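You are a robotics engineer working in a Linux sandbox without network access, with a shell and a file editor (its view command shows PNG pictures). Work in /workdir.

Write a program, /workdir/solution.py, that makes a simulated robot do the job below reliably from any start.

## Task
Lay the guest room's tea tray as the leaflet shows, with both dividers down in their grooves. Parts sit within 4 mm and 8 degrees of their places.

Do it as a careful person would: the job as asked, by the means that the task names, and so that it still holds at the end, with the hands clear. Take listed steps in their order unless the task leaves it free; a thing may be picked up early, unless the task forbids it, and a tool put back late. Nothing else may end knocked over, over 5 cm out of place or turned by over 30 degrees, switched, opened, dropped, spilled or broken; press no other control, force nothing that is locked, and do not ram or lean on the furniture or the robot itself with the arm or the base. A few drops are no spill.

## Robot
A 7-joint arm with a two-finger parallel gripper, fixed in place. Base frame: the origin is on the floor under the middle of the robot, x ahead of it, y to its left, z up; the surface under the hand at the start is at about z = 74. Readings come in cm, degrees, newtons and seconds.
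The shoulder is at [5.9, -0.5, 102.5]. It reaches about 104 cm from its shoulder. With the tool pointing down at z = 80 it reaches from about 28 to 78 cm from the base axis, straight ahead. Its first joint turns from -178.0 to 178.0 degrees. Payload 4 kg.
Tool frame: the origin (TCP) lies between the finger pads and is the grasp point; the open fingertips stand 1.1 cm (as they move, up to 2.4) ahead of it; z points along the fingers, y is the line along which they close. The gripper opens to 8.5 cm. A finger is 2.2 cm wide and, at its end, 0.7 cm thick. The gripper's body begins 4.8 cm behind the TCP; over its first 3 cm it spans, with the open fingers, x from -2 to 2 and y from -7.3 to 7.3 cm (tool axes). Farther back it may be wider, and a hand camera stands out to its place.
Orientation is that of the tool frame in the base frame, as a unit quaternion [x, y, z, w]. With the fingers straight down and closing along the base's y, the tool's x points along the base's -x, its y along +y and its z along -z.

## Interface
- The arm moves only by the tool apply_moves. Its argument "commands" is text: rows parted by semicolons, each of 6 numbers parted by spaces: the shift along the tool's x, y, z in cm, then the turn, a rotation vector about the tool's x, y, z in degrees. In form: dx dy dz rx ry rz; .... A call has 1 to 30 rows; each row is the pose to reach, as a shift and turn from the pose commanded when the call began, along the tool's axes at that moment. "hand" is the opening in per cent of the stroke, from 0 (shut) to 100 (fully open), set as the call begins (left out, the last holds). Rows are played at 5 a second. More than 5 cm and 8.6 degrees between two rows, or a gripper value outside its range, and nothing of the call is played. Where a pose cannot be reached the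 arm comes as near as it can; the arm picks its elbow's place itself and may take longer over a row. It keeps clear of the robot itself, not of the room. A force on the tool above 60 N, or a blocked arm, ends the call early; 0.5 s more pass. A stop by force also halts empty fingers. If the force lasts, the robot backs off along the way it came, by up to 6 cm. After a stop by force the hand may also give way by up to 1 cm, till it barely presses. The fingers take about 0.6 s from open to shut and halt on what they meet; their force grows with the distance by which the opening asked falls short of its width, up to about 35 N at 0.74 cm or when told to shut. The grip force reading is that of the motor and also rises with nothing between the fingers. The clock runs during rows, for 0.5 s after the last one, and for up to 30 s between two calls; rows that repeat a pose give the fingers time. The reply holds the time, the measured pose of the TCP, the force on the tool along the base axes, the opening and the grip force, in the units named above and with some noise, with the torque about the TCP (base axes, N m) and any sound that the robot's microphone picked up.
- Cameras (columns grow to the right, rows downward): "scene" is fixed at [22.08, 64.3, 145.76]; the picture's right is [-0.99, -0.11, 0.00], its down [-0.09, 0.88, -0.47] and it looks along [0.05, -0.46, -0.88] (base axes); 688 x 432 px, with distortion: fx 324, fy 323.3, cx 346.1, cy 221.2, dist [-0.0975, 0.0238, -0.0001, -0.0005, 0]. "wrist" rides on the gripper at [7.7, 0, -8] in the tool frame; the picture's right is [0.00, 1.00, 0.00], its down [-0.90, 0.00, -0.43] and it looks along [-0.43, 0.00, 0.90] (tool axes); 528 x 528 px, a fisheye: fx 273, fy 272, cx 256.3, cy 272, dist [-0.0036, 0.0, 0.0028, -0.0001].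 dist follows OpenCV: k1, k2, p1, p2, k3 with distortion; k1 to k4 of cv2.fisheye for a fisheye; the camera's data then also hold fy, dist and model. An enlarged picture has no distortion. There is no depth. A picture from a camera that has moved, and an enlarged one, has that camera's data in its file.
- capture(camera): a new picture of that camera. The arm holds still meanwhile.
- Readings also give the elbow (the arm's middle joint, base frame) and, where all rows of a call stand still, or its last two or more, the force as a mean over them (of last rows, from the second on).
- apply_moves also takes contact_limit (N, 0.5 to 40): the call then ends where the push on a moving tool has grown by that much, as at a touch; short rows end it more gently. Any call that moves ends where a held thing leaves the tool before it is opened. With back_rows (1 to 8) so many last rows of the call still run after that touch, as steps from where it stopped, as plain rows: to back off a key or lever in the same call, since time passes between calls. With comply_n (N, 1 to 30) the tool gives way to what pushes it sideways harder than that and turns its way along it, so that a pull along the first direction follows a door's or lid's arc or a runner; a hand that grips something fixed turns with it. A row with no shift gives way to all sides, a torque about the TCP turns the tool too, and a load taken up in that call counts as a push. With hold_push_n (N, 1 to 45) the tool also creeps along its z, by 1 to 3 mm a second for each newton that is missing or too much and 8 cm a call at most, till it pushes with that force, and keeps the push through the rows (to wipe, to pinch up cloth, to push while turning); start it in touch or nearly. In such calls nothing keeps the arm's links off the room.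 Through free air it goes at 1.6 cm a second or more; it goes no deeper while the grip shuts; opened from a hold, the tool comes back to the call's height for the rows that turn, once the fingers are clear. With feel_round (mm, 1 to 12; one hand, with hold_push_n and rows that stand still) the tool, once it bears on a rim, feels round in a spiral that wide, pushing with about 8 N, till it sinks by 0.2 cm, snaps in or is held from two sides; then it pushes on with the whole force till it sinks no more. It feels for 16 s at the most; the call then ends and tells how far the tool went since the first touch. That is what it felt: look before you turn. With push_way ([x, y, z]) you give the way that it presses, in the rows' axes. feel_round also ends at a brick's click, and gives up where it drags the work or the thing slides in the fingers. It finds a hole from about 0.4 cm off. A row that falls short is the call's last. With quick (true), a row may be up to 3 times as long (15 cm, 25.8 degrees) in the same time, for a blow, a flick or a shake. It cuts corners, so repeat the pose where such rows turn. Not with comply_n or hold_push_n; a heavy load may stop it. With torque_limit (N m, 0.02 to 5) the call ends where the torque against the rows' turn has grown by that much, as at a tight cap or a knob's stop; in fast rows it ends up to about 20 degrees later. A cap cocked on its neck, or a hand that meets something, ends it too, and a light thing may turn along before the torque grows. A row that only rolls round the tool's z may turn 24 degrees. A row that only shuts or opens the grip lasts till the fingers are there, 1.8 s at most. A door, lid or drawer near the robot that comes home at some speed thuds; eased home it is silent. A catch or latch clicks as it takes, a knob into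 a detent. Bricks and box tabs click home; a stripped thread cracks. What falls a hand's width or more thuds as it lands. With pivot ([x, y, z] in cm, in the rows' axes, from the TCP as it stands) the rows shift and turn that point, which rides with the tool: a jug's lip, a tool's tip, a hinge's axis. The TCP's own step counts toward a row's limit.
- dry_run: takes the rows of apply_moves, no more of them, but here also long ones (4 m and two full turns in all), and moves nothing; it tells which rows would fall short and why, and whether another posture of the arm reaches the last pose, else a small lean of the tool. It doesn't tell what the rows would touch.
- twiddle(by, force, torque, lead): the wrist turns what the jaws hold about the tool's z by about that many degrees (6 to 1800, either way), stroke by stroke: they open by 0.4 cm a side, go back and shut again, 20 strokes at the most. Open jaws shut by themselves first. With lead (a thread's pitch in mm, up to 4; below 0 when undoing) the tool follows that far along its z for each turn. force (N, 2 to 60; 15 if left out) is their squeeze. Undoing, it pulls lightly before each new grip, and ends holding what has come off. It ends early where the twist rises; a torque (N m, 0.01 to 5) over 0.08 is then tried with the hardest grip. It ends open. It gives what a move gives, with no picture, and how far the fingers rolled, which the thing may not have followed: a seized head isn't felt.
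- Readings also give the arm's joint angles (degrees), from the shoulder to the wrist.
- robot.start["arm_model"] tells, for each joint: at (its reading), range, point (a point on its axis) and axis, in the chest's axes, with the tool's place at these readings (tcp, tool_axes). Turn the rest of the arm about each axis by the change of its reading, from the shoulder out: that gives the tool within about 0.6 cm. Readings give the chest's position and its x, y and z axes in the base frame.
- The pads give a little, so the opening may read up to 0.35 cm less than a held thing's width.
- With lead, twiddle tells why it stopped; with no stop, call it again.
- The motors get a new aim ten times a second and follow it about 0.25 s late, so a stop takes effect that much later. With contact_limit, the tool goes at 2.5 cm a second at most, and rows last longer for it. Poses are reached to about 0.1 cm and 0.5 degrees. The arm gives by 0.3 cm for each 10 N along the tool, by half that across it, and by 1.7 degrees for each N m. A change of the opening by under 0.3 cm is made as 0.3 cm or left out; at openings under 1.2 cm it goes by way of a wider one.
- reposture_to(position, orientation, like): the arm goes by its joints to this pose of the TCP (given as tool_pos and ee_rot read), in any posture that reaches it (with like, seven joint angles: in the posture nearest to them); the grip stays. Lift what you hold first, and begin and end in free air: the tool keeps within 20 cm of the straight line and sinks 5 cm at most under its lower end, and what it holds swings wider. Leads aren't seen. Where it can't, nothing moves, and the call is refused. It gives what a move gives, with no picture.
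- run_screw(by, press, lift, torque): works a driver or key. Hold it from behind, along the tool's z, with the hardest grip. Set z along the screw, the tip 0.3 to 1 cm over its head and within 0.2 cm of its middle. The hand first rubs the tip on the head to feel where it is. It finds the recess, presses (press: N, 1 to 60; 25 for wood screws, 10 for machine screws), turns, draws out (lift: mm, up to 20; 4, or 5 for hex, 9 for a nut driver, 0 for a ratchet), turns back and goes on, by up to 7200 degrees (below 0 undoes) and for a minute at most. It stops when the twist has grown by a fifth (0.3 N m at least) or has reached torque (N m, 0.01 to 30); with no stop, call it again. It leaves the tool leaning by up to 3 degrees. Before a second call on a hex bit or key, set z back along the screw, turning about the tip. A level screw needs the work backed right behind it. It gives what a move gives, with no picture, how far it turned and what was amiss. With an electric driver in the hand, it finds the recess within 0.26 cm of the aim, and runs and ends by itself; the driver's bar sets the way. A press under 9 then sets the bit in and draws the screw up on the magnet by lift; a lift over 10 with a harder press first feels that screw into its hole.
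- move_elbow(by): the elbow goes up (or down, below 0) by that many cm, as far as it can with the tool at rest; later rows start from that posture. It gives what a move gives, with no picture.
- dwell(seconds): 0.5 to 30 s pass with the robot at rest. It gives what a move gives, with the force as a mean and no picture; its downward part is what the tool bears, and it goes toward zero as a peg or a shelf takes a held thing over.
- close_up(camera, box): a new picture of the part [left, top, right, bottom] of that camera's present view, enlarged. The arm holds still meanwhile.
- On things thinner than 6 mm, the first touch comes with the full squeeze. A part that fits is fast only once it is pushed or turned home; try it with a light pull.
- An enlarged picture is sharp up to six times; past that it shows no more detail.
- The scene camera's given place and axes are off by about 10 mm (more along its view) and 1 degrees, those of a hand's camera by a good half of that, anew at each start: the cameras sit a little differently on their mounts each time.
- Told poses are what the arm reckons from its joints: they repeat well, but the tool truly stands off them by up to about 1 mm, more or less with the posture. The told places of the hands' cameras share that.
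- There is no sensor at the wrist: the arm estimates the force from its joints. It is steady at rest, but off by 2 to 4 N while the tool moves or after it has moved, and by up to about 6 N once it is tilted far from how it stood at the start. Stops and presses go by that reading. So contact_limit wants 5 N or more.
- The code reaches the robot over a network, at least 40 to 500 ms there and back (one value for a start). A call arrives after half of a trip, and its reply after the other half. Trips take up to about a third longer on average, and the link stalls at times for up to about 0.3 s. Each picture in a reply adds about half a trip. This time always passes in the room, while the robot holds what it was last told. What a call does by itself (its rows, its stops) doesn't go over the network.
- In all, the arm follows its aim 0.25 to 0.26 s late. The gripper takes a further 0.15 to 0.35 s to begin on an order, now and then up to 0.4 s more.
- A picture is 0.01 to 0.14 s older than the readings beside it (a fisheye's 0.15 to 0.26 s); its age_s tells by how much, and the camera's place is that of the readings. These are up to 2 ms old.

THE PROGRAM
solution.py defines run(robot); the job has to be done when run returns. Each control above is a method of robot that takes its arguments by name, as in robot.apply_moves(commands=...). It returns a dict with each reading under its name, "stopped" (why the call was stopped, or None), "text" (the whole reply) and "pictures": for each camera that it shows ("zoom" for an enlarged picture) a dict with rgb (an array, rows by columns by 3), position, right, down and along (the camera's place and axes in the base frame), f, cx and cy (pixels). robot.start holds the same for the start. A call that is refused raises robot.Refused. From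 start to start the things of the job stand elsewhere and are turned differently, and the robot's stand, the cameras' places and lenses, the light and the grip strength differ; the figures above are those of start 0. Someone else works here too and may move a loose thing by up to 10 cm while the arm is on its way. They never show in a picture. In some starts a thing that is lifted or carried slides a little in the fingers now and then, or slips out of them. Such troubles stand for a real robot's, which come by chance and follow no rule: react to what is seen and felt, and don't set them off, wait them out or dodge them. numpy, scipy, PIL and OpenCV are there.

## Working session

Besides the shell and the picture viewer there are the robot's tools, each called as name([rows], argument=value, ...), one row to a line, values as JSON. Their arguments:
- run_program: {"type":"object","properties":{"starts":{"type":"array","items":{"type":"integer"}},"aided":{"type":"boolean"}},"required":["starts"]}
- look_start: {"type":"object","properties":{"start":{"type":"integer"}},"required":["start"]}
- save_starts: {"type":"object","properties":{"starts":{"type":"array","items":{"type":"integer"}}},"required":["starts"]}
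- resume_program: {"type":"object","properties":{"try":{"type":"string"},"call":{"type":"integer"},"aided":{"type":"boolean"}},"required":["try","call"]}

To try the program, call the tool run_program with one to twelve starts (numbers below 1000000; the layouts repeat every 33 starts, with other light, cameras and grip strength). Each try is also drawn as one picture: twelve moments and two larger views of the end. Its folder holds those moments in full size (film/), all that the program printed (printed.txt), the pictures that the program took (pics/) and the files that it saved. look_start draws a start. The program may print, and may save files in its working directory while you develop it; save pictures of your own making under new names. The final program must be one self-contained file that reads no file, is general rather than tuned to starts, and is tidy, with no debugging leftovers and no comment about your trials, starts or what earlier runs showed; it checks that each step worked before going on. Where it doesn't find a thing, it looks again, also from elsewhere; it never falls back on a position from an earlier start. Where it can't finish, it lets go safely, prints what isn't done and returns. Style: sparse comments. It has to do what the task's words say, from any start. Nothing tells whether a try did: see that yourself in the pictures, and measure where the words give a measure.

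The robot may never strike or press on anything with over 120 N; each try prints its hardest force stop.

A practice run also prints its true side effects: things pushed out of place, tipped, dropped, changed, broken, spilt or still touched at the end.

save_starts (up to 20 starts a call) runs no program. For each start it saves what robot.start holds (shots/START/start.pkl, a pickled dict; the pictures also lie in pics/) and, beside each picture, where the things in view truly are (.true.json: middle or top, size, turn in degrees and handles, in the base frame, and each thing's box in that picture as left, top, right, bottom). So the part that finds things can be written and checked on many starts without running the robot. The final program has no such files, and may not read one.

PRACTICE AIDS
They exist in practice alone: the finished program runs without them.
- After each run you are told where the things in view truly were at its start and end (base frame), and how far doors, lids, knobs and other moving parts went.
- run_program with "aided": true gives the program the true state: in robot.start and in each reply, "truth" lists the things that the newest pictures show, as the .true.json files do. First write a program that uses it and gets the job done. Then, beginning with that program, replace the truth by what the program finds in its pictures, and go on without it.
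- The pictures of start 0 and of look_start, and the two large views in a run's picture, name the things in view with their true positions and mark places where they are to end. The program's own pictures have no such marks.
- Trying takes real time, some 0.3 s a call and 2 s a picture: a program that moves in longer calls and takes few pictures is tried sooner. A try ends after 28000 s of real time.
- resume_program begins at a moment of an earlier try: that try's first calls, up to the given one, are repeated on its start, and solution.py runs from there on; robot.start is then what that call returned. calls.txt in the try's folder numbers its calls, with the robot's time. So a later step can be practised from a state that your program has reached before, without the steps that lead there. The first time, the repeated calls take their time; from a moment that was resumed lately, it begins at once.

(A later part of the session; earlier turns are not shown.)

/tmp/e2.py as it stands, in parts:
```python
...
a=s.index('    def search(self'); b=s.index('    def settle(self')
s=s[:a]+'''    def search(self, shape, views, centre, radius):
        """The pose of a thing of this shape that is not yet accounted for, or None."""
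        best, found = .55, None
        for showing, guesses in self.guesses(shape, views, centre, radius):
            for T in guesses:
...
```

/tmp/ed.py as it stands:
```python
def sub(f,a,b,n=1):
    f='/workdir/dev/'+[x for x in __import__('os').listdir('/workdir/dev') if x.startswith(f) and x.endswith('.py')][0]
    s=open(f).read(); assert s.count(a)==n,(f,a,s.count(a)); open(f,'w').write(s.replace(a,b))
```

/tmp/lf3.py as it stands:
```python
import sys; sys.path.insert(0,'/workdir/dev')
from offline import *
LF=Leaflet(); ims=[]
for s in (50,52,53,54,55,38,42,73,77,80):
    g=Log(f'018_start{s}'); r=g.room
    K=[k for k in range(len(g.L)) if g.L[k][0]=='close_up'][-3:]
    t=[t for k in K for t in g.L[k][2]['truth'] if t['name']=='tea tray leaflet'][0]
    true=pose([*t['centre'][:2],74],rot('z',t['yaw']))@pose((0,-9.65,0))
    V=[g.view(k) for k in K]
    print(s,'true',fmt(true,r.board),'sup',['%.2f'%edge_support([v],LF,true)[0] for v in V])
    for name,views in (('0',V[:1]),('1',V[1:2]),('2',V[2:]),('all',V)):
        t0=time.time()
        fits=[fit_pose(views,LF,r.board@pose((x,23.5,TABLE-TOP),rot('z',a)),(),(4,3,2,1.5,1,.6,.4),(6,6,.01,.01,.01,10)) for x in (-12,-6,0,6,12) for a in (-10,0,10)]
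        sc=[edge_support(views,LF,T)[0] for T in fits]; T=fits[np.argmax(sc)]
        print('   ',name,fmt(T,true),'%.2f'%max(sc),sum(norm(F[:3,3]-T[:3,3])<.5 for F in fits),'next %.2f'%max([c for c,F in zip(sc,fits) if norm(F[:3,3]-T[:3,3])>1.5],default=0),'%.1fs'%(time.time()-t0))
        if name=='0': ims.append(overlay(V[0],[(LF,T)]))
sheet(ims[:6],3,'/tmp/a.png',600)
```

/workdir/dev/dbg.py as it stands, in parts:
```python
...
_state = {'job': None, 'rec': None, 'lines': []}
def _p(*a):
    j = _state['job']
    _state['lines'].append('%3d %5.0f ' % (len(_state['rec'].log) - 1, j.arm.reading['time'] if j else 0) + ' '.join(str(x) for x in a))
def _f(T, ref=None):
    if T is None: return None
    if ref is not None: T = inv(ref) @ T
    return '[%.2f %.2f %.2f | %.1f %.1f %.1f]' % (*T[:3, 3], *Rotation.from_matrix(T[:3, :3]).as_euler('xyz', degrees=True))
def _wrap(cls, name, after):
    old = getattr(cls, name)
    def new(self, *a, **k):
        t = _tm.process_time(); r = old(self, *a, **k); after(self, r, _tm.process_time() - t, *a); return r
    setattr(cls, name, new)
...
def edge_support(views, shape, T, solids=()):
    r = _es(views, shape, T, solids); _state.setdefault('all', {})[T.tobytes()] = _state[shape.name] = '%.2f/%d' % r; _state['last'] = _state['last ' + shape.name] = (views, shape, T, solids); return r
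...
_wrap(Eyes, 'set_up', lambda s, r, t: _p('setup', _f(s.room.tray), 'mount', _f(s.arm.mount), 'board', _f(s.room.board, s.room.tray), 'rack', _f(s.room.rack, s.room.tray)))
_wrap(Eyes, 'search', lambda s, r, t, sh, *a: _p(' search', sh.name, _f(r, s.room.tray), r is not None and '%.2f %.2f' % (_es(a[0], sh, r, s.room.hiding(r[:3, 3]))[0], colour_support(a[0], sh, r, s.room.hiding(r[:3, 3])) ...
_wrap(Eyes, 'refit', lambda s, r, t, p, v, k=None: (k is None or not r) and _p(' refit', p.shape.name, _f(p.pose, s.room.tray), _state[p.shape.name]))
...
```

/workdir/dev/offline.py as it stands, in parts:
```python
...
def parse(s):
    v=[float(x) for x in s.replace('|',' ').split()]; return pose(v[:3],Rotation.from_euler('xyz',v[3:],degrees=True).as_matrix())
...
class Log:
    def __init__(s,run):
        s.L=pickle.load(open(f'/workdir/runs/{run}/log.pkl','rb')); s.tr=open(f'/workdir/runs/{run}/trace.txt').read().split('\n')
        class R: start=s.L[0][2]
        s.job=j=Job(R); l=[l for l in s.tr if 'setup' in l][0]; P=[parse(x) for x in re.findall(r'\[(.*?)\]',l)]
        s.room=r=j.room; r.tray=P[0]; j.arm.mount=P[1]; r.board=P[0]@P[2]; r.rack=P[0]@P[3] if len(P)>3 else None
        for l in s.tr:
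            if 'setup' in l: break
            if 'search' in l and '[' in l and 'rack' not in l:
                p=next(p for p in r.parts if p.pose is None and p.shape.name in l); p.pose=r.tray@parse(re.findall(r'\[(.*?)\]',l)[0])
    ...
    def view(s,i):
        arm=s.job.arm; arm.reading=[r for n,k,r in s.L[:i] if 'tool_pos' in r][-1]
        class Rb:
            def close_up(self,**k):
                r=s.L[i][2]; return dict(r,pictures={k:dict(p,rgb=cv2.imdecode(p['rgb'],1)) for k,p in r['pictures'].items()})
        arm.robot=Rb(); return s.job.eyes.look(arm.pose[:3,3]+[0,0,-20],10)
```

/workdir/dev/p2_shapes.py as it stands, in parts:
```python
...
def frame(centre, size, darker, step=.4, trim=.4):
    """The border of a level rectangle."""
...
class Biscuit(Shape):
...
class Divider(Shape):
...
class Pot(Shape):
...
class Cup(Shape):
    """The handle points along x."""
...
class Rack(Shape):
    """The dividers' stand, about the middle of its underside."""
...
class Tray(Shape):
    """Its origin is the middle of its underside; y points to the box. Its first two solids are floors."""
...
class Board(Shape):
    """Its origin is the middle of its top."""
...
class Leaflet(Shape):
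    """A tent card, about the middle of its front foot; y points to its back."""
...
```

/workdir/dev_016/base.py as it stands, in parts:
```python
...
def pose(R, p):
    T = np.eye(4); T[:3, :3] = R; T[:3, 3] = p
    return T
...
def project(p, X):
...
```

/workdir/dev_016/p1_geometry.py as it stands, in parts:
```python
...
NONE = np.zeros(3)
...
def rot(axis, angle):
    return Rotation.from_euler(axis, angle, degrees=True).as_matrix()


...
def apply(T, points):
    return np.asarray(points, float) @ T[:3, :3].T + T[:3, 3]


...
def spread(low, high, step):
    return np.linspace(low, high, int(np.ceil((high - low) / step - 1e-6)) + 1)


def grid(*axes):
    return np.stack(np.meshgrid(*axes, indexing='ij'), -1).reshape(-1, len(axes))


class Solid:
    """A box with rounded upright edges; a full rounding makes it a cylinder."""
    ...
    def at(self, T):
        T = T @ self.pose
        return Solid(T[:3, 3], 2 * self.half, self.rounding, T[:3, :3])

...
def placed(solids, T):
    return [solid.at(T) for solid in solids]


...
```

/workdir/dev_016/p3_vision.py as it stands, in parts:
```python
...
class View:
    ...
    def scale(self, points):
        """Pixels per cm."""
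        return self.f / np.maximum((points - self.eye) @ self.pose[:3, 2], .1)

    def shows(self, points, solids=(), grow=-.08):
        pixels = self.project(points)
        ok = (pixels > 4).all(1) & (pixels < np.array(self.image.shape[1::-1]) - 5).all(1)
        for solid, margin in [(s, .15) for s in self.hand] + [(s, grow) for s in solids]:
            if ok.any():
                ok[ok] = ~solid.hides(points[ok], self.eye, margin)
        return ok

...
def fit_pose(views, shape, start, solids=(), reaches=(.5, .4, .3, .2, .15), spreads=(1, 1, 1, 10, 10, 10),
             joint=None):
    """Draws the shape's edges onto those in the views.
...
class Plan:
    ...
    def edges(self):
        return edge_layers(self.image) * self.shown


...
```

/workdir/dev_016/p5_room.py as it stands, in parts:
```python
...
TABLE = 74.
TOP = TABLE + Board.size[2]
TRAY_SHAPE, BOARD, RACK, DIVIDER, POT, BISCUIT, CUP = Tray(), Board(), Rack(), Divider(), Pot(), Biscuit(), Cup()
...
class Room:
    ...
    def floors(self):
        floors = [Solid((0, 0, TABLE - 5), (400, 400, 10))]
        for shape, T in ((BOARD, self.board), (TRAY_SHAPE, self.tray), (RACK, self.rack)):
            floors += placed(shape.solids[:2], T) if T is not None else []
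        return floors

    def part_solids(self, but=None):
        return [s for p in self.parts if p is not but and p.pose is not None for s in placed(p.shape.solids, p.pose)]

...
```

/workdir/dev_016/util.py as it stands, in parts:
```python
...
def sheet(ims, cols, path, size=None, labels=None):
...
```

```bash
cd /workdir; python3 - <<'E'
import sys; sys.path.insert(0,'/tmp')
from ed import sub
sub('p2','''        lean = pose(R=rot('x', 63.2)) @ pose((0, 14.85, 0))
        self.edges = frame(NONE, (42, 29.7), 1, 1., 1.) @ lean[:3, :3].T
        self.edges[:, 0] += lean[:3, 3]
        self.solids = [Solid((0, 0, -8.5), (42, 29.7, 17)).at(lean)]
''','''        lean = rot('x', 60.5)
        self.edges = frame((0, 15.25, 0), (42, 30.5), 1, 1., 1.) @ lean.T
        self.solids = [Solid((0, 15.25, -8), (44, 32, 18)).at(pose(R=lean))]
''')
E
python3 /tmp/lf3.py
```

```text
50 true [-1.27 24.87 -0.90 | 0.0 0.0 -3.1] sup ['0.00', '0.00', '0.00']
    0 [-10.64 -1.95 0.00 | 0.0 0.0 -6.9] 0.00 3 next 0.00 0.0s
    1 [-10.64 -1.95 0.00 | 0.0 0.0 -6.9] 0.00 3 next 0.00 0.0s
    2 [-10.64 -1.95 0.00 | 0.0 0.0 -6.9] 0.00 3 next 0.00 0.0s
    all [-10.64 -1.95 0.00 | 0.0 0.0 -6.9] 0.00 3 next 0.00 0.1s
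52 true [5.63 22.17 -0.89 | 0.0 0.0 -0.1] sup ['0.00', '0.00', '0.00']
    0 [-17.63 1.30 -0.01 | 0.0 0.0 -9.9] 0.00 3 next 0.00 0.0s
    1 [-17.63 1.30 -0.01 | 0.0 0.0 -9.9] 0.00 3 next 0.00 0.0s
    2 [-17.63 1.30 -0.01 | 0.0 0.0 -9.9] 0.00 3 next 0.00 0.0s
    all [-17.63 1.30 -0.01 | 0.0 0.0 -9.9] 0.00 3 next 0.00 0.1s
53 true [-1.57 23.61 -0.89 | 0.0 0.0 -11.0] sup ['0.00', '0.00', '0.00']
    0 [-10.21 -2.09 -0.01 | 0.0 0.0 1.0] 0.00 3 next 0.00 0.0s
    1 [-10.21 -2.09 -0.01 | 0.0 0.0 1.0] 0.00 3 next 0.00 0.0s
    2 [-10.21 -2.09 -0.01 | 0.0 0.0 1.0] 0.00 3 next 0.00 0.0s
    all [-10.21 -2.09 -0.01 | 0.0 0.0 1.0] 0.00 3 next 0.00 0.1s
54 true [-8.12 23.16 -0.89 | 0.0 0.0 8.0] sup ['0.00', '0.00', '0.00']
    0 [-3.79 0.88 -0.01 | 0.0 0.0 -18.0] 0.00 3 next 0.00 0.0s
    1 [-3.79 0.88 -0.01 | 0.0 0.0 -18.0] 0.00 3 next 0.00 0.0s
    2 [-3.79 0.88 -0.01 | 0.0 0.0 -18.0] 0.00 3 next 0.00 0.0s
    all [-3.79 0.88 -0.01 | 0.0 0.0 -18.0] 0.00 3 next 0.00 0.1s
55 true [-9.59 24.15 -0.89 | 0.0 0.0 -9.0] sup ['0.00', '0.00', '0.00']
    0 [-2.28 -1.01 -0.01 | 0.0 0.0 -1.0] 0.00 3 next 0.00 0.0s
    1 [-2.28 -1.01 -0.01 | 0.0 0.0 -1.0] 0.00 3 next 0.00 0.0s
    2 [-2.28 -1.01 -0.01 | 0.0 0.0 -1.0] 0.00 3 next 0.00 0.0s
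    all [-2.28 -1.01 -0.01 | 0.0 0.0 -1.0] 0.00 3 next 0.00 0.1s
38 true [-3.00 24.80 -0.89 | 0.0 0.0 13.9] sup ['0.00', '0.00', '0.00']
    0 [-9.05 0.90 -0.01 | 0.0 0.0 -23.9] 0.00 3 next 0.00 0.0s
    1 [-9.05 0.90 -0.01 | 0.0 0.0 -23.9] 0.00 3 next 0.00 0.0s
    2 [-9.05 0.90 -0.01 | 0.0 0.0 -23.9] 0.00 3 next 0.00 0.0s
    all [-9.05 0.90 -0.01 | 0.0 0.0 -23.9] 0.00 3 next 0.00 0.1s
42 true [-7.16 21.37 -0.89 | 0.0 0.0 -6.0] sup ['0.00', '0.00', '0.00']
    0 [-5.03 1.62 -0.01 | 0.0 0.0 -4.0] 0.00 3 next 0.00 0.0s
    1 [-5.03 1.62 -0.01 | 0.0 0.0 -4.0] 0.00 3 next 0.00 0.0s
    2 [-5.03 1.62 -0.01 | 0.0 0.0 -4.0] 0.00 3 next 0.00 0.0s
    all [-5.03 1.62 -0.01 | 0.0 0.0 -4.0] 0.00 3 next 0.00 0.1s
73 true [-1.15 23.18 -0.89 | 0.0 0.0 5.9] sup ['0.00', '0.00', '0.00']
    0 [-10.76 1.43 -0.01 | 0.0 0.0 -15.9] 0.00 3 next 0.00 0.0s
    1 [-10.76 1.43 -0.01 | 0.0 0.0 -15.9] 0.00 3 next 0.00 0.0s
    2 [-10.76 1.43 -0.01 | 0.0 0.0 -15.9] 0.00 3 next 0.00 0.0s
    all [-10.76 1.43 -0.01 | 0.0 0.0 -15.9] 0.00 3 next 0.00 0.1s
77 true [-1.08 24.97 -0.90 | 0.0 0.0 -2.0] sup ['0.00', '0.00', '0.00']
    0 [-10.86 -1.85 0.00 | 0.0 0.0 -8.0] 0.00 3 next 0.00 0.0s
    1 [-10.86 -1.85 0.00 | 0.0 0.0 -8.0] 0.00 3 next 0.00 0.0s
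    2 [-10.86 -1.85 0.00 | 0.0 0.0 -8.0] 0.00 3 next 0.00 0.0s
    all [-10.86 -1.85 0.00 | 0.0 0.0 -8.0] 0.00 3 next 0.00 0.1s
80 true [0.20 24.44 -0.88 | 0.0 0.0 -8.0] sup ['0.00', '0.00', '0.00']
    0 [-11.95 -2.62 -0.02 | 0.0 0.0 -2.0] 0.00 3 next 0.00 0.0s
    1 [-11.95 -2.62 -0.02 | 0.0 0.0 -2.0] 0.00 3 next 0.00 0.0s
    2 [-11.95 -2.62 -0.02 | 0.0 0.0 -2.0] 0.00 3 next 0.00 0.0s
    all [-11.95 -2.62 -0.02 | 0.0 0.0 -2.0] 0.00 3 next 0.00 0.1s
```

```bash
cd /workdir; python3 - <<'E'
import sys; sys.path.insert(0,'/tmp')
from ed import sub
sub('p2','''        self.solids = [Solid((0, 15.25, -8), (44, 32, 18)).at(pose(R=lean))]
''','''        self.solids = [Solid((0, 15.25, -8), (44, 32.5, 18)).at(pose(R=lean))]

    def outline(self, eye):
        return self.edges
''')
sub('p2','''"""A tent card, about the middle of its front foot; y points to its back."""''','''"""A tent card, about the middle of its front foot; y points to its back. Its solid has a margin."""''')
E
python3 /tmp/lf3.py
```

```text
50 true [-1.27 24.87 -0.90 | 0.0 0.0 -3.1] sup ['0.90', '0.88', '0.93']
    0 [-0.02 -0.08 -0.00 | -0.0 0.0 -0.0] 0.89 5 next 0.58 0.2s
    1 [-0.21 -0.07 -0.00 | 0.0 0.0 -0.5] 0.91 5 next 0.61 0.2s
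    2 [0.02 0.01 -0.00 | 0.0 0.0 -0.2] 0.93 5 next 0.62 0.2s
    all [-0.11 -0.07 -0.00 | 0.0 0.0 -0.3] 0.93 5 next 0.59 0.4s
52 true [5.63 22.17 -0.89 | 0.0 0.0 -0.1] sup ['0.89', '0.91', '0.90']
    0 [-0.08 -0.09 -0.01 | 0.0 -0.0 0.1] 0.89 5 next 0.56 0.2s
    1 [-0.03 -0.05 -0.01 | 0.0 -0.0 0.1] 0.92 5 next 0.62 0.2s
    2 [0.04 0.09 -0.01 | 0.0 -0.0 0.2] 0.93 5 next 0.65 0.2s
    all [-0.03 -0.03 -0.01 | 0.0 -0.0 0.1] 0.92 5 next 0.61 0.4s
53 true [-1.57 23.61 -0.89 | 0.0 0.0 -11.0] sup ['0.85', '0.85', '0.87']
    0 [-0.16 0.02 -0.01 | 0.0 0.0 0.0] 0.90 4 next 0.59 0.2s
    1 [-0.05 -0.10 -0.01 | 0.0 -0.0 0.2] 0.89 3 next 0.61 0.2s
    2 [0.03 0.21 -0.01 | 0.0 -0.0 0.1] 0.91 5 next 0.60 0.2s
    all [-0.04 -0.05 -0.01 | 0.0 0.0 0.3] 0.89 5 next 0.57 0.4s
54 true [-8.12 23.16 -0.89 | 0.0 0.0 8.0] sup ['0.88', '0.93', '0.89']
    0 [0.18 0.06 -0.01 | 0.0 0.0 0.5] 0.90 5 next 0.56 0.2s
    1 [-0.02 0.04 -0.01 | 0.0 -0.0 0.1] 0.94 2 next 0.63 0.2s
    2 [0.22 0.17 -0.01 | 0.0 -0.0 0.2] 0.91 5 next 0.53 0.2s
    all [0.15 0.09 -0.01 | 0.0 0.0 0.4] 0.93 5 next 0.57 0.4s
55 true [-9.59 24.15 -0.89 | 0.0 0.0 -9.0] sup ['0.90', '0.88', '0.87']
    0 [0.23 0.04 -0.01 | 0.0 0.0 0.3] 0.92 5 next 0.60 0.2s
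    1 [0.14 0.02 -0.01 | 0.0 -0.0 0.0] 0.91 5 next 0.62 0.2s
    2 [0.16 0.21 -0.01 | -0.0 0.0 -0.0] 0.89 4 next 0.66 0.2s
    all [0.20 0.08 -0.01 | 0.0 0.0 0.3] 0.93 5 next 0.63 0.4s
38 true [-3.00 24.80 -0.89 | 0.0 0.0 13.9] sup ['0.90', '0.93', '0.91']
    0 [-0.42 0.05 -0.01 | 0.0 -0.0 -0.8] 0.90 4 next 0.61 0.2s
    1 [-0.15 -0.05 -0.01 | 0.0 -0.0 -0.2] 0.95 3 next 0.62 0.2s
    2 [0.01 0.08 -0.01 | 0.0 -0.0 -0.1] 0.92 3 next 0.64 0.2s
    all [-0.16 -0.04 -0.01 | 0.0 -0.0 -0.3] 0.94 3 next 0.62 0.4s
42 true [-7.16 21.37 -0.89 | 0.0 0.0 -6.0] sup ['0.91', '0.78', '0.86']
    0 [0.03 -0.06 -0.01 | 0.0 0.0 0.0] 0.91 4 next 0.59 0.2s
    1 [-0.11 -0.08 -0.01 | 0.0 0.0 -0.1] 0.81 3 next 0.59 0.2s
    2 [0.09 0.13 -0.01 | -0.0 0.0 -0.0] 0.85 4 next 0.61 0.2s
    all [0.04 -0.07 -0.01 | 0.0 0.0 0.1] 0.87 4 next 0.61 0.4s
73 true [-1.15 23.18 -0.89 | 0.0 0.0 5.9] sup ['0.84', '0.84', '0.80']
    0 [0.18 0.29 -0.01 | 0.0 -0.0 -0.2] 0.81 3 next 0.59 0.2s
    1 [-0.45 0.01 -0.01 | 0.0 -0.0 -0.9] 0.86 4 next 0.58 0.2s
    2 [0.16 0.33 -0.01 | -0.0 -0.0 -0.2] 0.80 4 next 0.58 0.1s
    all [-0.37 0.26 -0.01 | -0.0 0.0 -0.2] 0.82 4 next 0.59 0.4s
77 true [-1.08 24.97 -0.90 | 0.0 0.0 -2.0] sup ['0.89', '0.85', '0.90']
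    0 [0.24 -0.07 0.00 | 0.0 0.0 0.8] 0.90 5 next 0.57 0.2s
    1 [-0.14 0.00 0.00 | 0.0 -0.0 0.4] 0.89 4 next 0.63 0.2s
    2 [0.16 0.06 0.00 | 0.0 -0.0 0.5] 0.92 4 next 0.62 0.2s
    all [0.04 0.02 0.00 | 0.0 -0.0 0.4] 0.92 5 next 0.61 0.4s
80 true [0.20 24.44 -0.88 | 0.0 0.0 -8.0] sup ['0.90', '0.91', '0.86']
    0 [0.16 -0.07 -0.02 | -0.0 0.0 0.2] 0.89 4 next 0.55 0.2s
    1 [-0.05 -0.05 -0.02 | 0.0 -0.0 -0.3] 0.93 4 next 0.64 0.2s
    2 [0.30 0.03 -0.02 | 0.0 0.0 0.2] 0.92 4 next 0.60 0.2s
    all [0.08 -0.04 -0.02 | 0.0 -0.0 -0.1] 0.93 4 next 0.60 0.4s
```

```bash
cd /workdir; python3 - <<'E'
import sys; sys.path.insert(0,'/tmp')
from ed import sub
sub('p5','''TRAY_SHAPE, BOARD, RACK, DIVIDER, POT, BISCUIT, CUP = Tray(), Board(), Rack(), Divider(), Pot(), Biscuit(), Cup()
''','''TRAY, BOARD, RACK, LEAFLET = Tray(), Board(), Rack(), Leaflet()
DIVIDER, POT, BISCUIT, CUP = Divider(), Pot(), Biscuit(), Cup()
''')
sub('p5','''class Room:
    def __init__(self):
        self.tray = self.board = self.rack = None
''','''class Room:
    """The poses of the things; for the leaflet, all those in which it may stand."""

    def __init__(self):
        self.tray = self.board = self.rack = None
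        self.leaflet = []
''')
sub('p5','''        """What stands up from the floors. The space behind the board is left to the leaflet."""
        if self.board is None:
            return []
        leaflet = Solid((-4, 0, 0), (50, 10, 32)).at(pose((0, 31, 10.5), rot('x', -30)))
        return placed(TRAY_SHAPE.solids[2:], self.tray) + [leaflet.at(self.board)] + self.part_solids(but)
''','''        """What stands up from the floors."""
        walls = [] if self.tray is None else placed(TRAY_SHAPE.solids[2:], self.tray)
        return walls + [LEAFLET.solids[0].at(T) for T in self.leaflet] + self.part_solids(but)
''')
sub('p5','''        """Finds the tray, calibrates the camera on it, and finds the board, the rack and the parts."""''','''        """Finds the tray, calibrates the camera on it, and finds the leaflet, the board, the rack and the parts."""''')
sub('p5','''        wide = self.overview(-90)
        self.arm.mount, room.tray = calibrate''','''        self.find_leaflet()
        wide = self.overview(-90)
        self.arm.mount, room.tray = calibrate''')
sub('p5','''    def overview(self, side):''','''    def find_leaflet(self):
        """Measures where the leaflet stands. As long as that fails, it has all the space behind the tray."""
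        room = self.room
        room.leaflet = [room.board @ pose((x, 23.5, TABLE - TOP), rot('z', heading))
                        for x, heading in grid(spread(-12, 12, 6), (-10, 0, 10))]
        for side, lean in ((0, 44), (60, 32), (-60, 32)):
            views = [self.view(apply(room.board, (0, 31, 12)), side, 30, 30, 3, lean)]
            fits = [fit_pose(views, LEAFLET, T, (), (4, 3, 2, 1.5, 1, .6, .4), (6, 6, .01, .01, .01, 10)) for T in room.leaflet]
            T = max(fits, key=lambda T: edge_support(views, LEAFLET, T)[0])
            if edge_support(views, LEAFLET, T)[0] > .7:
                room.leaflet = [T]
                break

    def overview(self, side):''')
E
sed -i 's/^TRAY, BOARD, RACK, LEAFLET/TRAY_SHAPE, BOARD, RACK, LEAFLET/' dev/p5_room.py
python3 - <<'E'
s=open('/workdir/dev/dbg.py').read()
s=s.replace("_wrap(Eyes, 'search', lambda s, r, t, sh, *a: _p(","_wrap(Eyes, 'find_leaflet', lambda s, r, t: _p('leaflet', len(s.room.leaflet), _f(s.room.leaflet[0], s.room.board), _state['leaflet']))\n_wrap(Eyes, 'search', lambda s, r, t, sh, *a: _p(",1)
open('/workdir/dev/dbg.py','w').write(s)
s=open('/workdir/dev/offline.py').read()
s=s.replace("        for l in s.tr:\n            if 'setup' in l: break\n","        r.leaflet=[r.board@parse(re.findall(r'\\[(.*?)\\]',l)[0]) for l in s.tr if ' leaflet 1' in l]\n        for l in s.tr:\n            if 'setup' in l: break\n")
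open('/workdir/dev/offline.py','w').write(s)
E
cat /tmp/pl3.py; cat /tmp/why.py; cat runs/017_start21/trace.txt | cut -c1-190
```

```text
import sys; sys.path.insert(0,'/workdir/dev')
from offline import *
rng=np.random.default_rng(int(sys.argv[1])); t0=time.time()
def real(T):
    if T[2,2]>.9: return T
    k=0 if T[2,1]>0 else 1
    ax=T[:3,2]; h=np.degrees(np.arctan2(ax[1],ax[0]))+90
    R=rot('z',h)@rot('x',88.4)@rot('z',(-22.3,202.3)[k])
    return pose([*T[:2,3],TOP+2.72],R)
g=Log('014_start45'); g.L=g.L[:1]; r=g.room; j=g.job
print(resting(CUP,CUP.rests[1][0],NONE,0)[2,3])
while time.time()-t0<200:
    k=rng.choice([9,10])
    for i,p in enumerate(r.parts): p.pose,p.slot=(r.goal(SLOTS[i]),SLOTS[i]) if i!=k else (None,None)
    part=r.parts[k]
    while True:
        at=apply(r.tray,[rng.uniform(-34,34),rng.uniform(-18,10),0])
        T=real(resting(CUP,rot('z',rng.uniform(0,360))@CUP.rests[rng.integers(1,3)][0],at,TOP))
        if clearance(apply(T,CUP.hull),r.things(part)+r.floors()[2:])>.1: break
    part.pose=T; s=fmt(T,r.tray)
    for _ in range(4):
        try: p,plan,direct=j.next_move(part,SLOTS[k])
        except Trouble: s+=' NONE'; break
        A,B=part.pose@plan.grasp.pose,plan.goal@plan.grasp.pose
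        s+=' -> %s c%.0f/%.0f lean %.0f %.0f'%('in' if direct else 'up' if plan.goal[2,2]>.9 else 'lying',plan.cost,plan.grasp.cost,angle_between(A[:3,2],-UP),angle_between(B[:3,2],-UP))
        if direct: break
        part.pose=real(plan.goal)
    print(s,flush=True)
import sys; sys.path.insert(0,'/workdir/dev')
from offline import *
for run in ('017_start17','017_start19'):
    g=Log(run); r=g.room; pl=g.job.planner; arm=g.job.arm
    part=next(p for p in r.parts if p.shape is COFFEE)
    for p,s in zip(r.parts[:3],SLOTS): p.pose=r.goal(s); p.slot=s
    print(run,fmt(part.pose),'shoulder',arm.shoulder,norm((part.pose[:3,3]-arm.shoulder)[:2]))
    floors,things=r.floors(),r.things(part); leaf=things[4]
    print(leaf.half)
    cnt=collections.Counter()
    for gr in grasps(COFFEE):
        T=part.pose@gr.pose; lean=angle_between(T[:3,2],-UP)
        if lean>=STEEPEST: continue
        why=[]
        tw=max(abs(arm.twist(T)),abs(arm.posture(T)[6]))
        if tw>150: why.append('twist')
        if not all(map(arm.reaches,(T,raised(T,6),backed(T,HOVER)))): why.append('reach')
        pts=apply(T,hand_points(gr.opening(GAP)))
        if clearance(pts,floors)<.03: why.append('floor')
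        if clearance(pts,[leaf])<.25: why.append('leaf')
        if clearance(pts,[t for t in things if t is not leaf])<.25: why.append('things')
        cnt[tuple(why)]+=1
        if not set(why)-{'leaf'}: print('   ',why,'lean %.0f'%lean,'w',gr.width,'cost',gr.cost,'leaf %.1f'%clearance(pts,[leaf]),'twist %.0f'%tw, np.round(gr.pose[:3,3],1))
    print(cnt)
 17    29  search rack [-22.49 7.49 0.00 | -0.0 0.0 180.0] 0.89 0.94 0.3s
 17    29  search divider [-24.29 7.48 3.10 | -0.0 -0.0 180.0] 0.92 0.87 0.6s
 17    29  search divider [-20.69 7.49 3.10 | 0.0 0.0 180.0] 0.91 0.82 0.6s
 17    29  search tea carton [34.71 0.98 4.40 | -0.0 0.0 -164.8] 0.88 0.99 0.6s
 17    29  search coffee carton [-25.01 -1.47 4.40 | -0.0 0.0 156.7] 0.91 0.55 4.9s
 17    29  search sugar carton [28.02 -8.82 4.40 | -0.0 -0.0 71.8] 0.86 0.76 0.5s
 17    29  search milk pot [22.15 -16.87 1.25 | -0.0 -0.0 44.9] 0.85 0.91 0.5s
 17    29  search milk pot [-31.26 -10.49 1.70 | 0.0 80.0 -121.8] 0.74 0.91 3.7s
 17    29  search biscuit carton [31.08 -16.32 0.90 | -0.0 0.0 -148.0] 0.92 0.94 0.6s
 17    29  search biscuit carton [-32.84 -6.87 3.10 | -132.1 90.0 43.9] 0.67 0.53 5.7s
 17    29  search cup [26.81 -1.11 3.20 | -0.0 -0.0 91.7] 0.92 1.00 0.8s
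 17    29  search cup [9.89 -18.30 3.20 | 0.0 -0.0 40.8] 0.92 0.99 1.1s
 17    29 setup [44.51 27.58 74.88 | -0.0 0.0 -44.9] mount [-0.08 -0.19 -0.46 | 0.4 -0.6 -0.3] board [-0.01 -2.52 0.00 | 0.0 -0.0 -0.0] rack [-22.49 7.49 0.00 | -0.0 0.0 180.0]
 19    53  refit biscuit carton None 0.36/113
 19    53 *** left divider: something has been moved
 26    68  search biscuit carton None False 12.1s
 33    95  search biscuit carton None False 8.3s
 39   116  search biscuit carton None False 22.5s
 45   148  search biscuit carton None False 32.5s
 47   184  refit milk pot None 0.42/73
 47   184 *** left divider: something has been moved
 54   198  search milk pot [-30.80 -10.07 2.22 | 134.0 -58.1 -67.9] 0.67 0.97 17.4s
 56   218  plan divider cost 10/0 w 5.6 gap 0.90 lean 7 8 twist -99 -80 to [-2.60 5.80 4.50 | 0.0 0.0 180.0] 0.2s
 59   222  refit divider [-20.62 7.50 3.09 | 0.0 -0.1 179.9] 0.89/64
 62   228  picked open 5.6 force 20.4 inhand [-0.09 0.00 -0.00 | -0.1 0.1 0.3]
 64   232  inhand [-0.07 0.01 0.05 | -0.1 0.1 0.3] 0.65 F 20.2 0.5s
 65   234  lined [-0.05 -0.03 -0.04 | -0.2 0.0 -0.1] tray [0.02 -0.02 0.03 | -0.2 0.1 -0.0] 0.74/197
 67   239  lowered -0.12 [0.01 0.02 1.28 | 0.0 0.0 0.1] [-1.1, 1.0, -1.4]
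 73   249  INSPECT left divider OK [-0.02 -0.04 -0.00 | 0.0 -0.0 179.7] 0.83/148 tray [0.03 -0.01 0.00 | -0.0 0.0 0.1] 0.87/593
 75   253  refit milk pot None 0.36/71
 75   253 *** right divider: something has been moved
 82   267  search milk pot [-30.48 -9.91 1.66 | 93.8 -45.8 -36.8] 0.66 0.96 17.9s
 84   288  plan divider cost 31/30 w 0.4 gap 0.90 lean 0 0 twist -17 11 to [2.60 5.80 4.50 | 0.0 0.0 180.0] 0.1s
 87   294  refit divider [-24.27 7.50 3.10 | 0.0 -0.0 180.0] 0.91/62
 90   300  picked open 0.4 force 30.4 inhand [0.00 -0.00 -0.04 | -0.1 -0.3 0.1]
 92   305  inhand [-0.01 -0.00 -0.09 | -0.1 -0.3 0.1] 0.83 F 30.6 0.1s
 93   306  lined [0.01 0.04 0.03 | -0.0 -0.1 -0.0] tray [0.02 0.01 0.02 | -0.0 -0.0 -0.0] 0.81/358
 95   312  lowered 0.04 [0.02 0.03 0.04 | -0.0 -0.1 -0.2] [-1.1, 2.3, -1.6]
101   322  INSPECT right divider OK [0.03 -0.07 0.00 | -0.0 -0.0 179.8] 0.90/145 tray [0.02 -0.02 -0.01 | -0.0 -0.0 -0.0] 0.91/460
103   325  plan tea carton cost 2/0 w 4.6 gap 0.90 lean 0 0 twist -33 -87 to [-5.20 5.80 6.40 | 0.0 0.0 180.0] 0.1s
106   331  refit tea carton [34.69 0.97 4.40 | -0.0 0.0 -164.9] 0.90/177
109   337  picked open 4.56 force 5.7 inhand [0.02 0.00 0.05 | 0.1 -0.2 0.0]
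111   344  inhand [0.04 -0.04 0.06 | 0.1 -0.2 0.0] 0.88 F 5.7 0.1s
112   345  lined [-0.00 -0.02 -0.03 | -0.1 -0.1 -0.0] tray [-0.02 0.01 0.03 | -0.1 0.1 0.0] 0.80/223
114   352  lowered -0.00 [-0.05 -0.02 -0.00 | 0.3 0.2 -0.0] [0.7, 1.3, 0.6]
120   361  INSPECT tea carton OK [0.03 -0.04 -0.00 | -0.0 0.0 -180.0] 0.90/291 tray [0.02 0.02 0.01 | -0.0 0.0 0.0] 0.85/500
122   365  plan coffee carton cost 2/0 w 4.6 gap 0.90 lean 0 0 twist 46 98 to [-0.00 5.80 6.40 | 0.0 0.0 180.0] 0.1s
125   370  refit coffee carton [-24.97 -1.48 4.40 | -0.0 0.0 157.0] 0.89/177
128   376  picked open 4.56 force 6.2 inhand [0.03 0.00 0.02 | 0.1 0.1 0.1]
130   381  inhand [0.00 0.01 -0.01 | 0.1 0.1 0.1] 0.87 F 6.3 0.1s
131   383  lined [0.01 0.05 0.05 | 0.1 -0.2 0.3] tray [0.01 0.00 -0.00 | -0.1 -0.0 -0.0] 0.89/220
133   390  lowered -0.01 [-0.04 -0.03 -0.01 | 0.0 -0.1 -0.3] [0.2, 2.4, 0.1]
139   399  INSPECT coffee carton OK [0.04 0.05 -0.00 | -0.0 0.0 178.6] 0.85/283 tray [0.02 0.02 0.01 | 0.0 0.0 0.0] 0.88/592
141   404  plan sugar carton cost 4/0 w 4.6 gap 0.90 lean 0 0 twist 25 104 to [5.20 5.80 6.40 | 0.0 0.0 180.0] 0.1s
144   411  refit sugar carton [27.96 -8.84 4.40 | -0.0 -0.0 71.8] 0.92/177
147   416  picked open 4.56 force 7.0 inhand [-0.01 0.00 -0.07 | 0.2 -0.1 -0.1]
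149   422  inhand [-0.03 -0.03 -0.10 | 0.2 -0.1 -0.2] 0.91 F 6.9 0.1s
150   423  lined [0.00 0.02 -0.04 | -0.1 -0.0 -0.0] tray [0.01 -0.01 0.02 | -0.1 -0.0 -0.0] 0.86/209
152   430  lowered -0.02 [-0.00 0.02 -0.02 | -0.0 -0.1 -0.0] [-0.3, 2.2, -2.4]
158   439  INSPECT sugar carton OK [0.01 0.01 -0.00 | 0.0 0.0 -179.9] 0.89/282 tray [0.03 0.02 0.01 | -0.0 -0.0 -0.1] 0.92/451
160   443  plan milk pot cost 137/20 w 3.8 gap 0.90 lean 33 60 twist 90 -129 to [-12.40 5.80 2.05 | 0.0 0.0 120.0] 0.3s
164   453  refit milk pot None 0.37/79
164   453 *** left milk pot: the milk pot is no longer there
171   467  search milk pot [-41.53 -2.13 0.81 | -0.0 80.0 -167.3] 0.89 0.97 2.1s
173   472  plan milk pot cost 112/20 w 3.8 gap 0.90 lean 29 52 twist 45 -112 to [-12.40 5.80 2.05 | 0.0 0.0 20.0] 0.3s
176   480  refit milk pot [-41.54 -2.11 0.71 | 0.3 80.1 -167.0] 0.88/75
179   485  picked open 3.8 force 20.2 inhand [0.06 -0.01 -0.03 | -0.4 0.1 -0.3]
182   494  inhand [-0.02 0.02 -0.31 | -0.4 0.1 -0.3] 0.84 F 20.5 0.1s
184   496  inhand [-0.03 -0.01 -0.32 | -0.4 0.1 -0.3] 0.84 F 20.4 0.1s
185   497  lined [-0.02 0.04 -0.06 | 0.1 0.1 0.0] tray [-0.01 -0.01 0.03 | -0.1 0.0 -0.0] 0.91/140
187   502  lowered -0.03 [-0.03 -0.02 -0.03 | -0.2 -0.2 -0.0] [1.1, 4.4, 0.8]
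193   512  INSPECT left milk pot OK [-0.00 -0.00 -0.00 | -0.0 0.0 20.0] 0.91/130 tray [0.03 -0.01 0.00 | -0.0 0.0 -0.0] 0.82/185
195   516  plan milk pot cost 0/0 w 3.8 gap 0.90 lean 0 0 twist -50 -59 to [12.40 5.80 2.05 | 0.0 0.0 60.0] 0.5s
198   524  refit milk pot [22.16 -16.90 1.25 | -0.0 -0.0 44.9] 0.84/78
201   530  picked open 3.8 force 17.0 inhand [-0.02 0.02 -0.04 | 0.1 -0.0 0.4]
203   534  inhand [-0.01 0.02 -0.06 | 0.1 -0.1 0.4] 0.85 F 17.4 0.1s
204   536  lined [0.00 -0.05 -0.00 | 0.1 -0.3 -0.0] tray [-0.00 0.00 0.06 | -0.1 0.0 -0.1] 0.73/111
206   540  lowered -0.09 [0.11 -0.05 0.11 | 0.4 0.2 0.0] [0.9, 2.0, -0.9]
212   550  INSPECT right milk pot OK [0.11 0.03 -0.00 | -0.0 -0.0 60.0] 0.90/128 tray [0.02 0.01 0.00 | -0.0 -0.0 -0.0] 0.85/228
214   553  plan biscuit carton cost 1/0 w 3.0 gap 0.90 lean 0 0 twist -6 7 to [-2.40 -5.00 1.90 | 0.0 0.0 -90.0] 0.1s
217   559  refit biscuit carton [31.08 -16.30 0.90 | -0.0 0.0 -148.0] 0.88/104
220   565  picked open 2.92 force 6.9 inhand [-0.03 0.00 0.00 | 0.1 -0.1 0.0]
222   571  inhand [-0.01 -0.02 0.02 | 0.1 -0.1 0.0] 0.84 F 6.9 0.1s
223   572  lined [0.01 0.06 0.06 | -0.1 0.2 0.1] tray [0.01 0.01 0.09 | 0.0 -0.0 0.0] 0.88/117
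225   577  lowered -0.08 [-0.02 -0.01 0.32 | 0.0 -0.1 -0.3] [-0.9, 2.4, -0.4]
231   586  INSPECT left biscuit carton OK [0.01 -0.02 -0.00 | 0.0 -0.0 179.7] 0.92/194 tray [0.00 -0.01 0.01 | -0.0 0.0 0.0] 0.86/332
237   596  search biscuit carton [-31.62 -9.45 0.90 | 0.0 -0.0 -30.2] 0.86 0.83 0.9s
239   602  plan biscuit carton cost 22/0 w 3.0 gap 0.90 lean 0 0 twist 27 14 to [2.40 -5.00 1.90 | 0.0 0.0 -90.0] 0.1s
242   609  refit biscuit carton [-31.57 -9.54 0.90 | 0.0 -0.0 -30.5] 0.90/104
245   614  picked open 2.92 force 7.1 inhand [0.03 0.00 -0.01 | -0.0 -0.3 0.0]
247   620  inhand [0.05 -0.03 -0.08 | -0.0 -0.3 0.0] 0.84 F 7.2 0.1s
248   621  lined [0.04 0.01 0.01 | 0.4 -0.4 -0.4] tray [-0.00 0.02 0.08 | 0.1 0.0 -0.1] 0.84/101
250   625  lowered -0.06 [-0.02 0.01 0.24 | -0.0 0.1 0.1] [0.1, 3.6, -0.4]
256   635  INSPECT right biscuit carton OK [0.02 -0.06 -0.00 | 0.0 -0.0 180.0] 0.92/194 tray [-0.02 -0.02 0.00 | -0.0 -0.0 0.0] 0.85/321
258   638  plan cup cost 4/0 w 5.7 gap 0.90 lean 0 0 twist -17 87 to [-9.80 -4.80 4.30 | 0.0 0.0 180.0] 0.2s
261   644  refit cup [9.90 -18.31 3.20 | 0.0 -0.0 40.8] 0.80/220
264   650  picked open 5.6 force 17.2 inhand [-0.00 0.00 0.02 | 0.1 -0.2 -0.4]
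266   656  inhand [-0.00 0.02 -0.03 | 0.1 -0.2 -0.4] 0.80 F 17.3 0.1s
267   657  lined [-0.00 0.01 -0.03 | 0.0 -0.0 0.2] tray [0.01 0.01 0.03 | 0.1 0.0 -0.1] 0.82/119
269   662  lowered -0.04 [0.02 -0.04 -0.04 | -0.1 0.0 -0.3] [-0.8, 3.2, -2.6]
275   671  INSPECT left cup OK [0.01 -0.08 -0.03 | -0.0 -0.1 -0.1] 0.75/98 tray [0.02 0.05 0.00 | -0.0 -0.0 0.0] 0.86/232
277   676  plan cup cost 4/0 w 5.7 gap 0.90 lean 0 0 twist 39 -67 to [9.80 -4.80 4.30 | 0.0 0.0 0.0] 0.0s
280   683  refit cup [26.78 -1.12 3.20 | -0.0 -0.0 91.5] 0.77/220
283   689  picked open 5.6 force 17.2 inhand [0.01 0.00 -0.07 | -0.2 0.3 0.1]
285   694  inhand [0.01 -0.00 -0.04 | -0.2 0.4 0.1] 0.72 F 16.9 0.9s
286   696  lined [0.00 0.01 0.00 | -0.0 -0.1 0.2] tray [-0.01 0.00 0.08 | 0.0 0.2 -0.0] 0.78/118
288   700  lowered -0.02 [-0.02 0.05 -0.02 | -0.0 -0.1 -0.3] [0.2, 1.0, -0.5]
294   710  INSPECT right cup OK [-0.11 -0.02 0.00 | -0.0 0.0 0.2] 0.80/99 tray [-0.02 -0.03 0.01 | -0.0 -0.0 -0.0] 0.89/241
300   721 review tray [-0.01 0.03 0.01 | -0.0 -0.0 -0.0] 0.89/1080
300   721 *** The tray is laid.
```

```bash
cd /workdir; python3 - <<'E'
import sys; sys.path.insert(0,'/workdir/dev')
from offline import *
g=Log('017_start21'); r=g.room
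ims=[];lab=[]
c=apply(r.tray,(-32,-9,1.5))
for k in list(range(10,57))+list(range(74,84))+list(range(159,177)):
    if g.L[k][0]!='close_up': continue
    v=g.view(k)
    if not v.shows(c[None])[0]: continue
    p=v.project(c); s=v.scale(c)*7
    im=cv2.getRectSubPix(v.image,(int(2*s),int(2*s)),(float(p[0]),float(p[1])))
    ims.append(im); lab.append(str(k))
sheet(ims[:24],6,'/tmp/a.png',320,lab)
E
```

```text
(no output)
```

View /tmp/a.png

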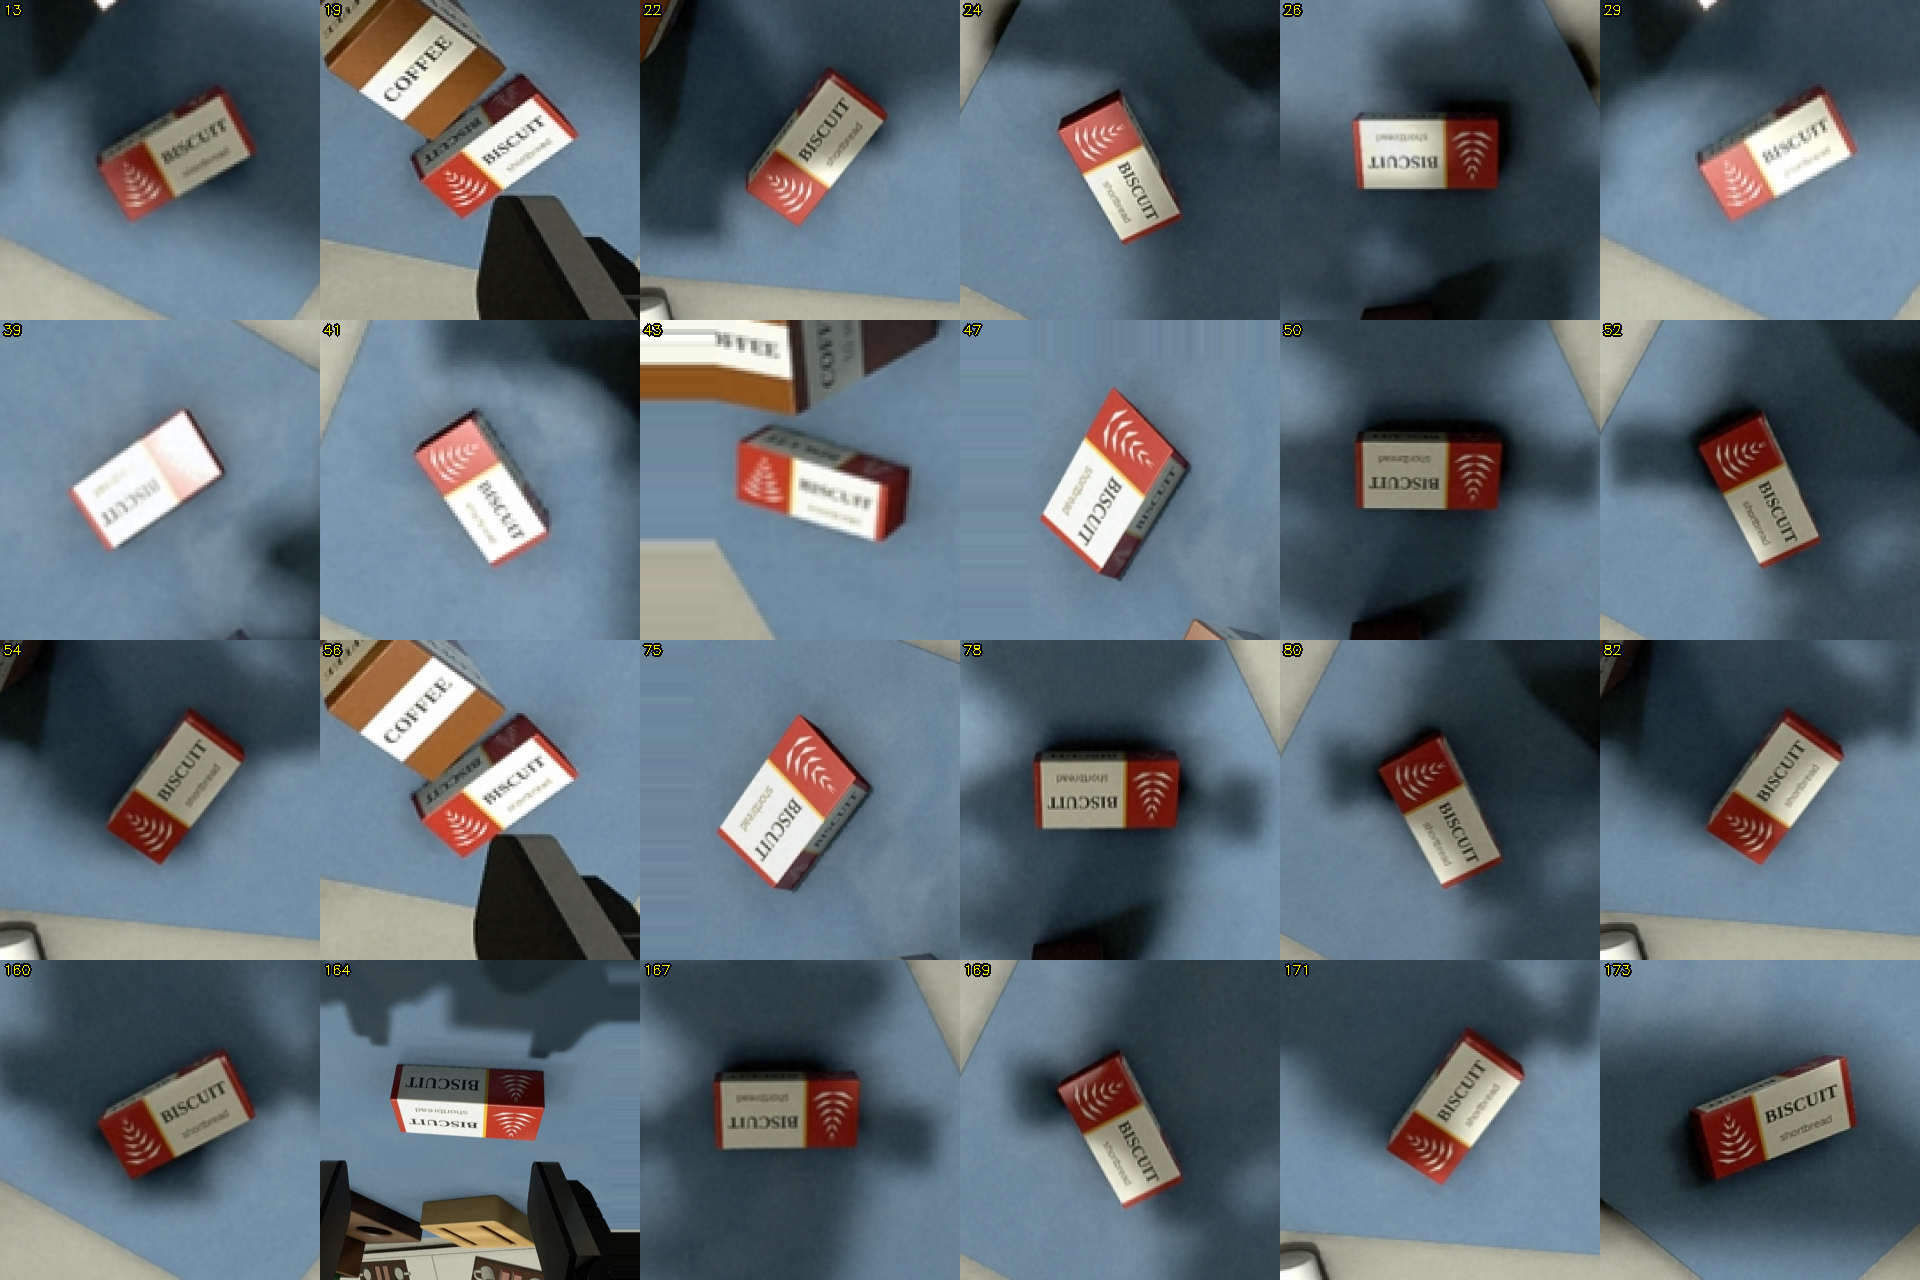

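```bash
cd /workdir; python3 - <<'E'
import sys; sys.path.insert(0,'/workdir/dev')
from offline import *
g=Log('017_start21'); r=g.room
ims=[];lab=[]
c=apply(r.tray,(-41.5,-2.1,1))
for k in list(range(0,57))+list(range(159,177)):
    if g.L[k][0]!='close_up': continue
    v=g.view(k)
    if not v.shows(c[None])[0]: continue
    p=v.project(c); s=v.scale(c)*7
    im=cv2.getRectSubPix(v.image,(int(2*s),int(2*s)),(float(p[0]),float(p[1])))
    ims.append(im); lab.append(str(k))
sheet(ims[:18],6,'/tmp/a.png',320,lab)
E
cat /tmp/reg.py; ls shots | head -40
```

```text
import sys; sys.path.insert(0,'/workdir/dev')
from offline import *
import glob
for run in sys.argv[1:]:
    try: g=Log(run)
    except Exception as ex: print(run,'skip'); continue
    r=g.room; e=g.job.eyes; true=[(p.shape,p.pose) for p in r.parts]; rack=r.rack
    for p in r.parts: p.pose=None
    r.rack=None
    vs=[v for i,v in g.views(1,int([l for l in g.tr if 'search' in l][0].split()[0]))][-3:]
    t=time.time(); c=r.board[:3,3]
    r.rack=e.search(RACK,vs,c,45); out=['rack %.2f'%offset(RACK,r.rack,rack)[0] if r.rack is not None else 'RACK NONE']
    for p in r.parts:
        T=e.search(p.shape,vs,c,54)
        if T is None: out.append(p.shape.name+' NONE'); continue
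        d=min([offset(p.shape,T,G) for s,G in true if s is p.shape and G is not None],default=(9,9))
        out.append('%.2f'%e.credit(p.shape,vs,T,r.hiding(T[:3,3]))+('' if d[0]<.4 and d[1]<6 else ' %s OFF %.1f %.0f %s'%(p.shape.name,*d,fmt(T,r.tray))))
        p.pose=T
    print(run,*out,'%.0fs'%(time.time()-t))
0
1
10
11
12
13
14
15
2
3
4
5
6
7
8
9
```

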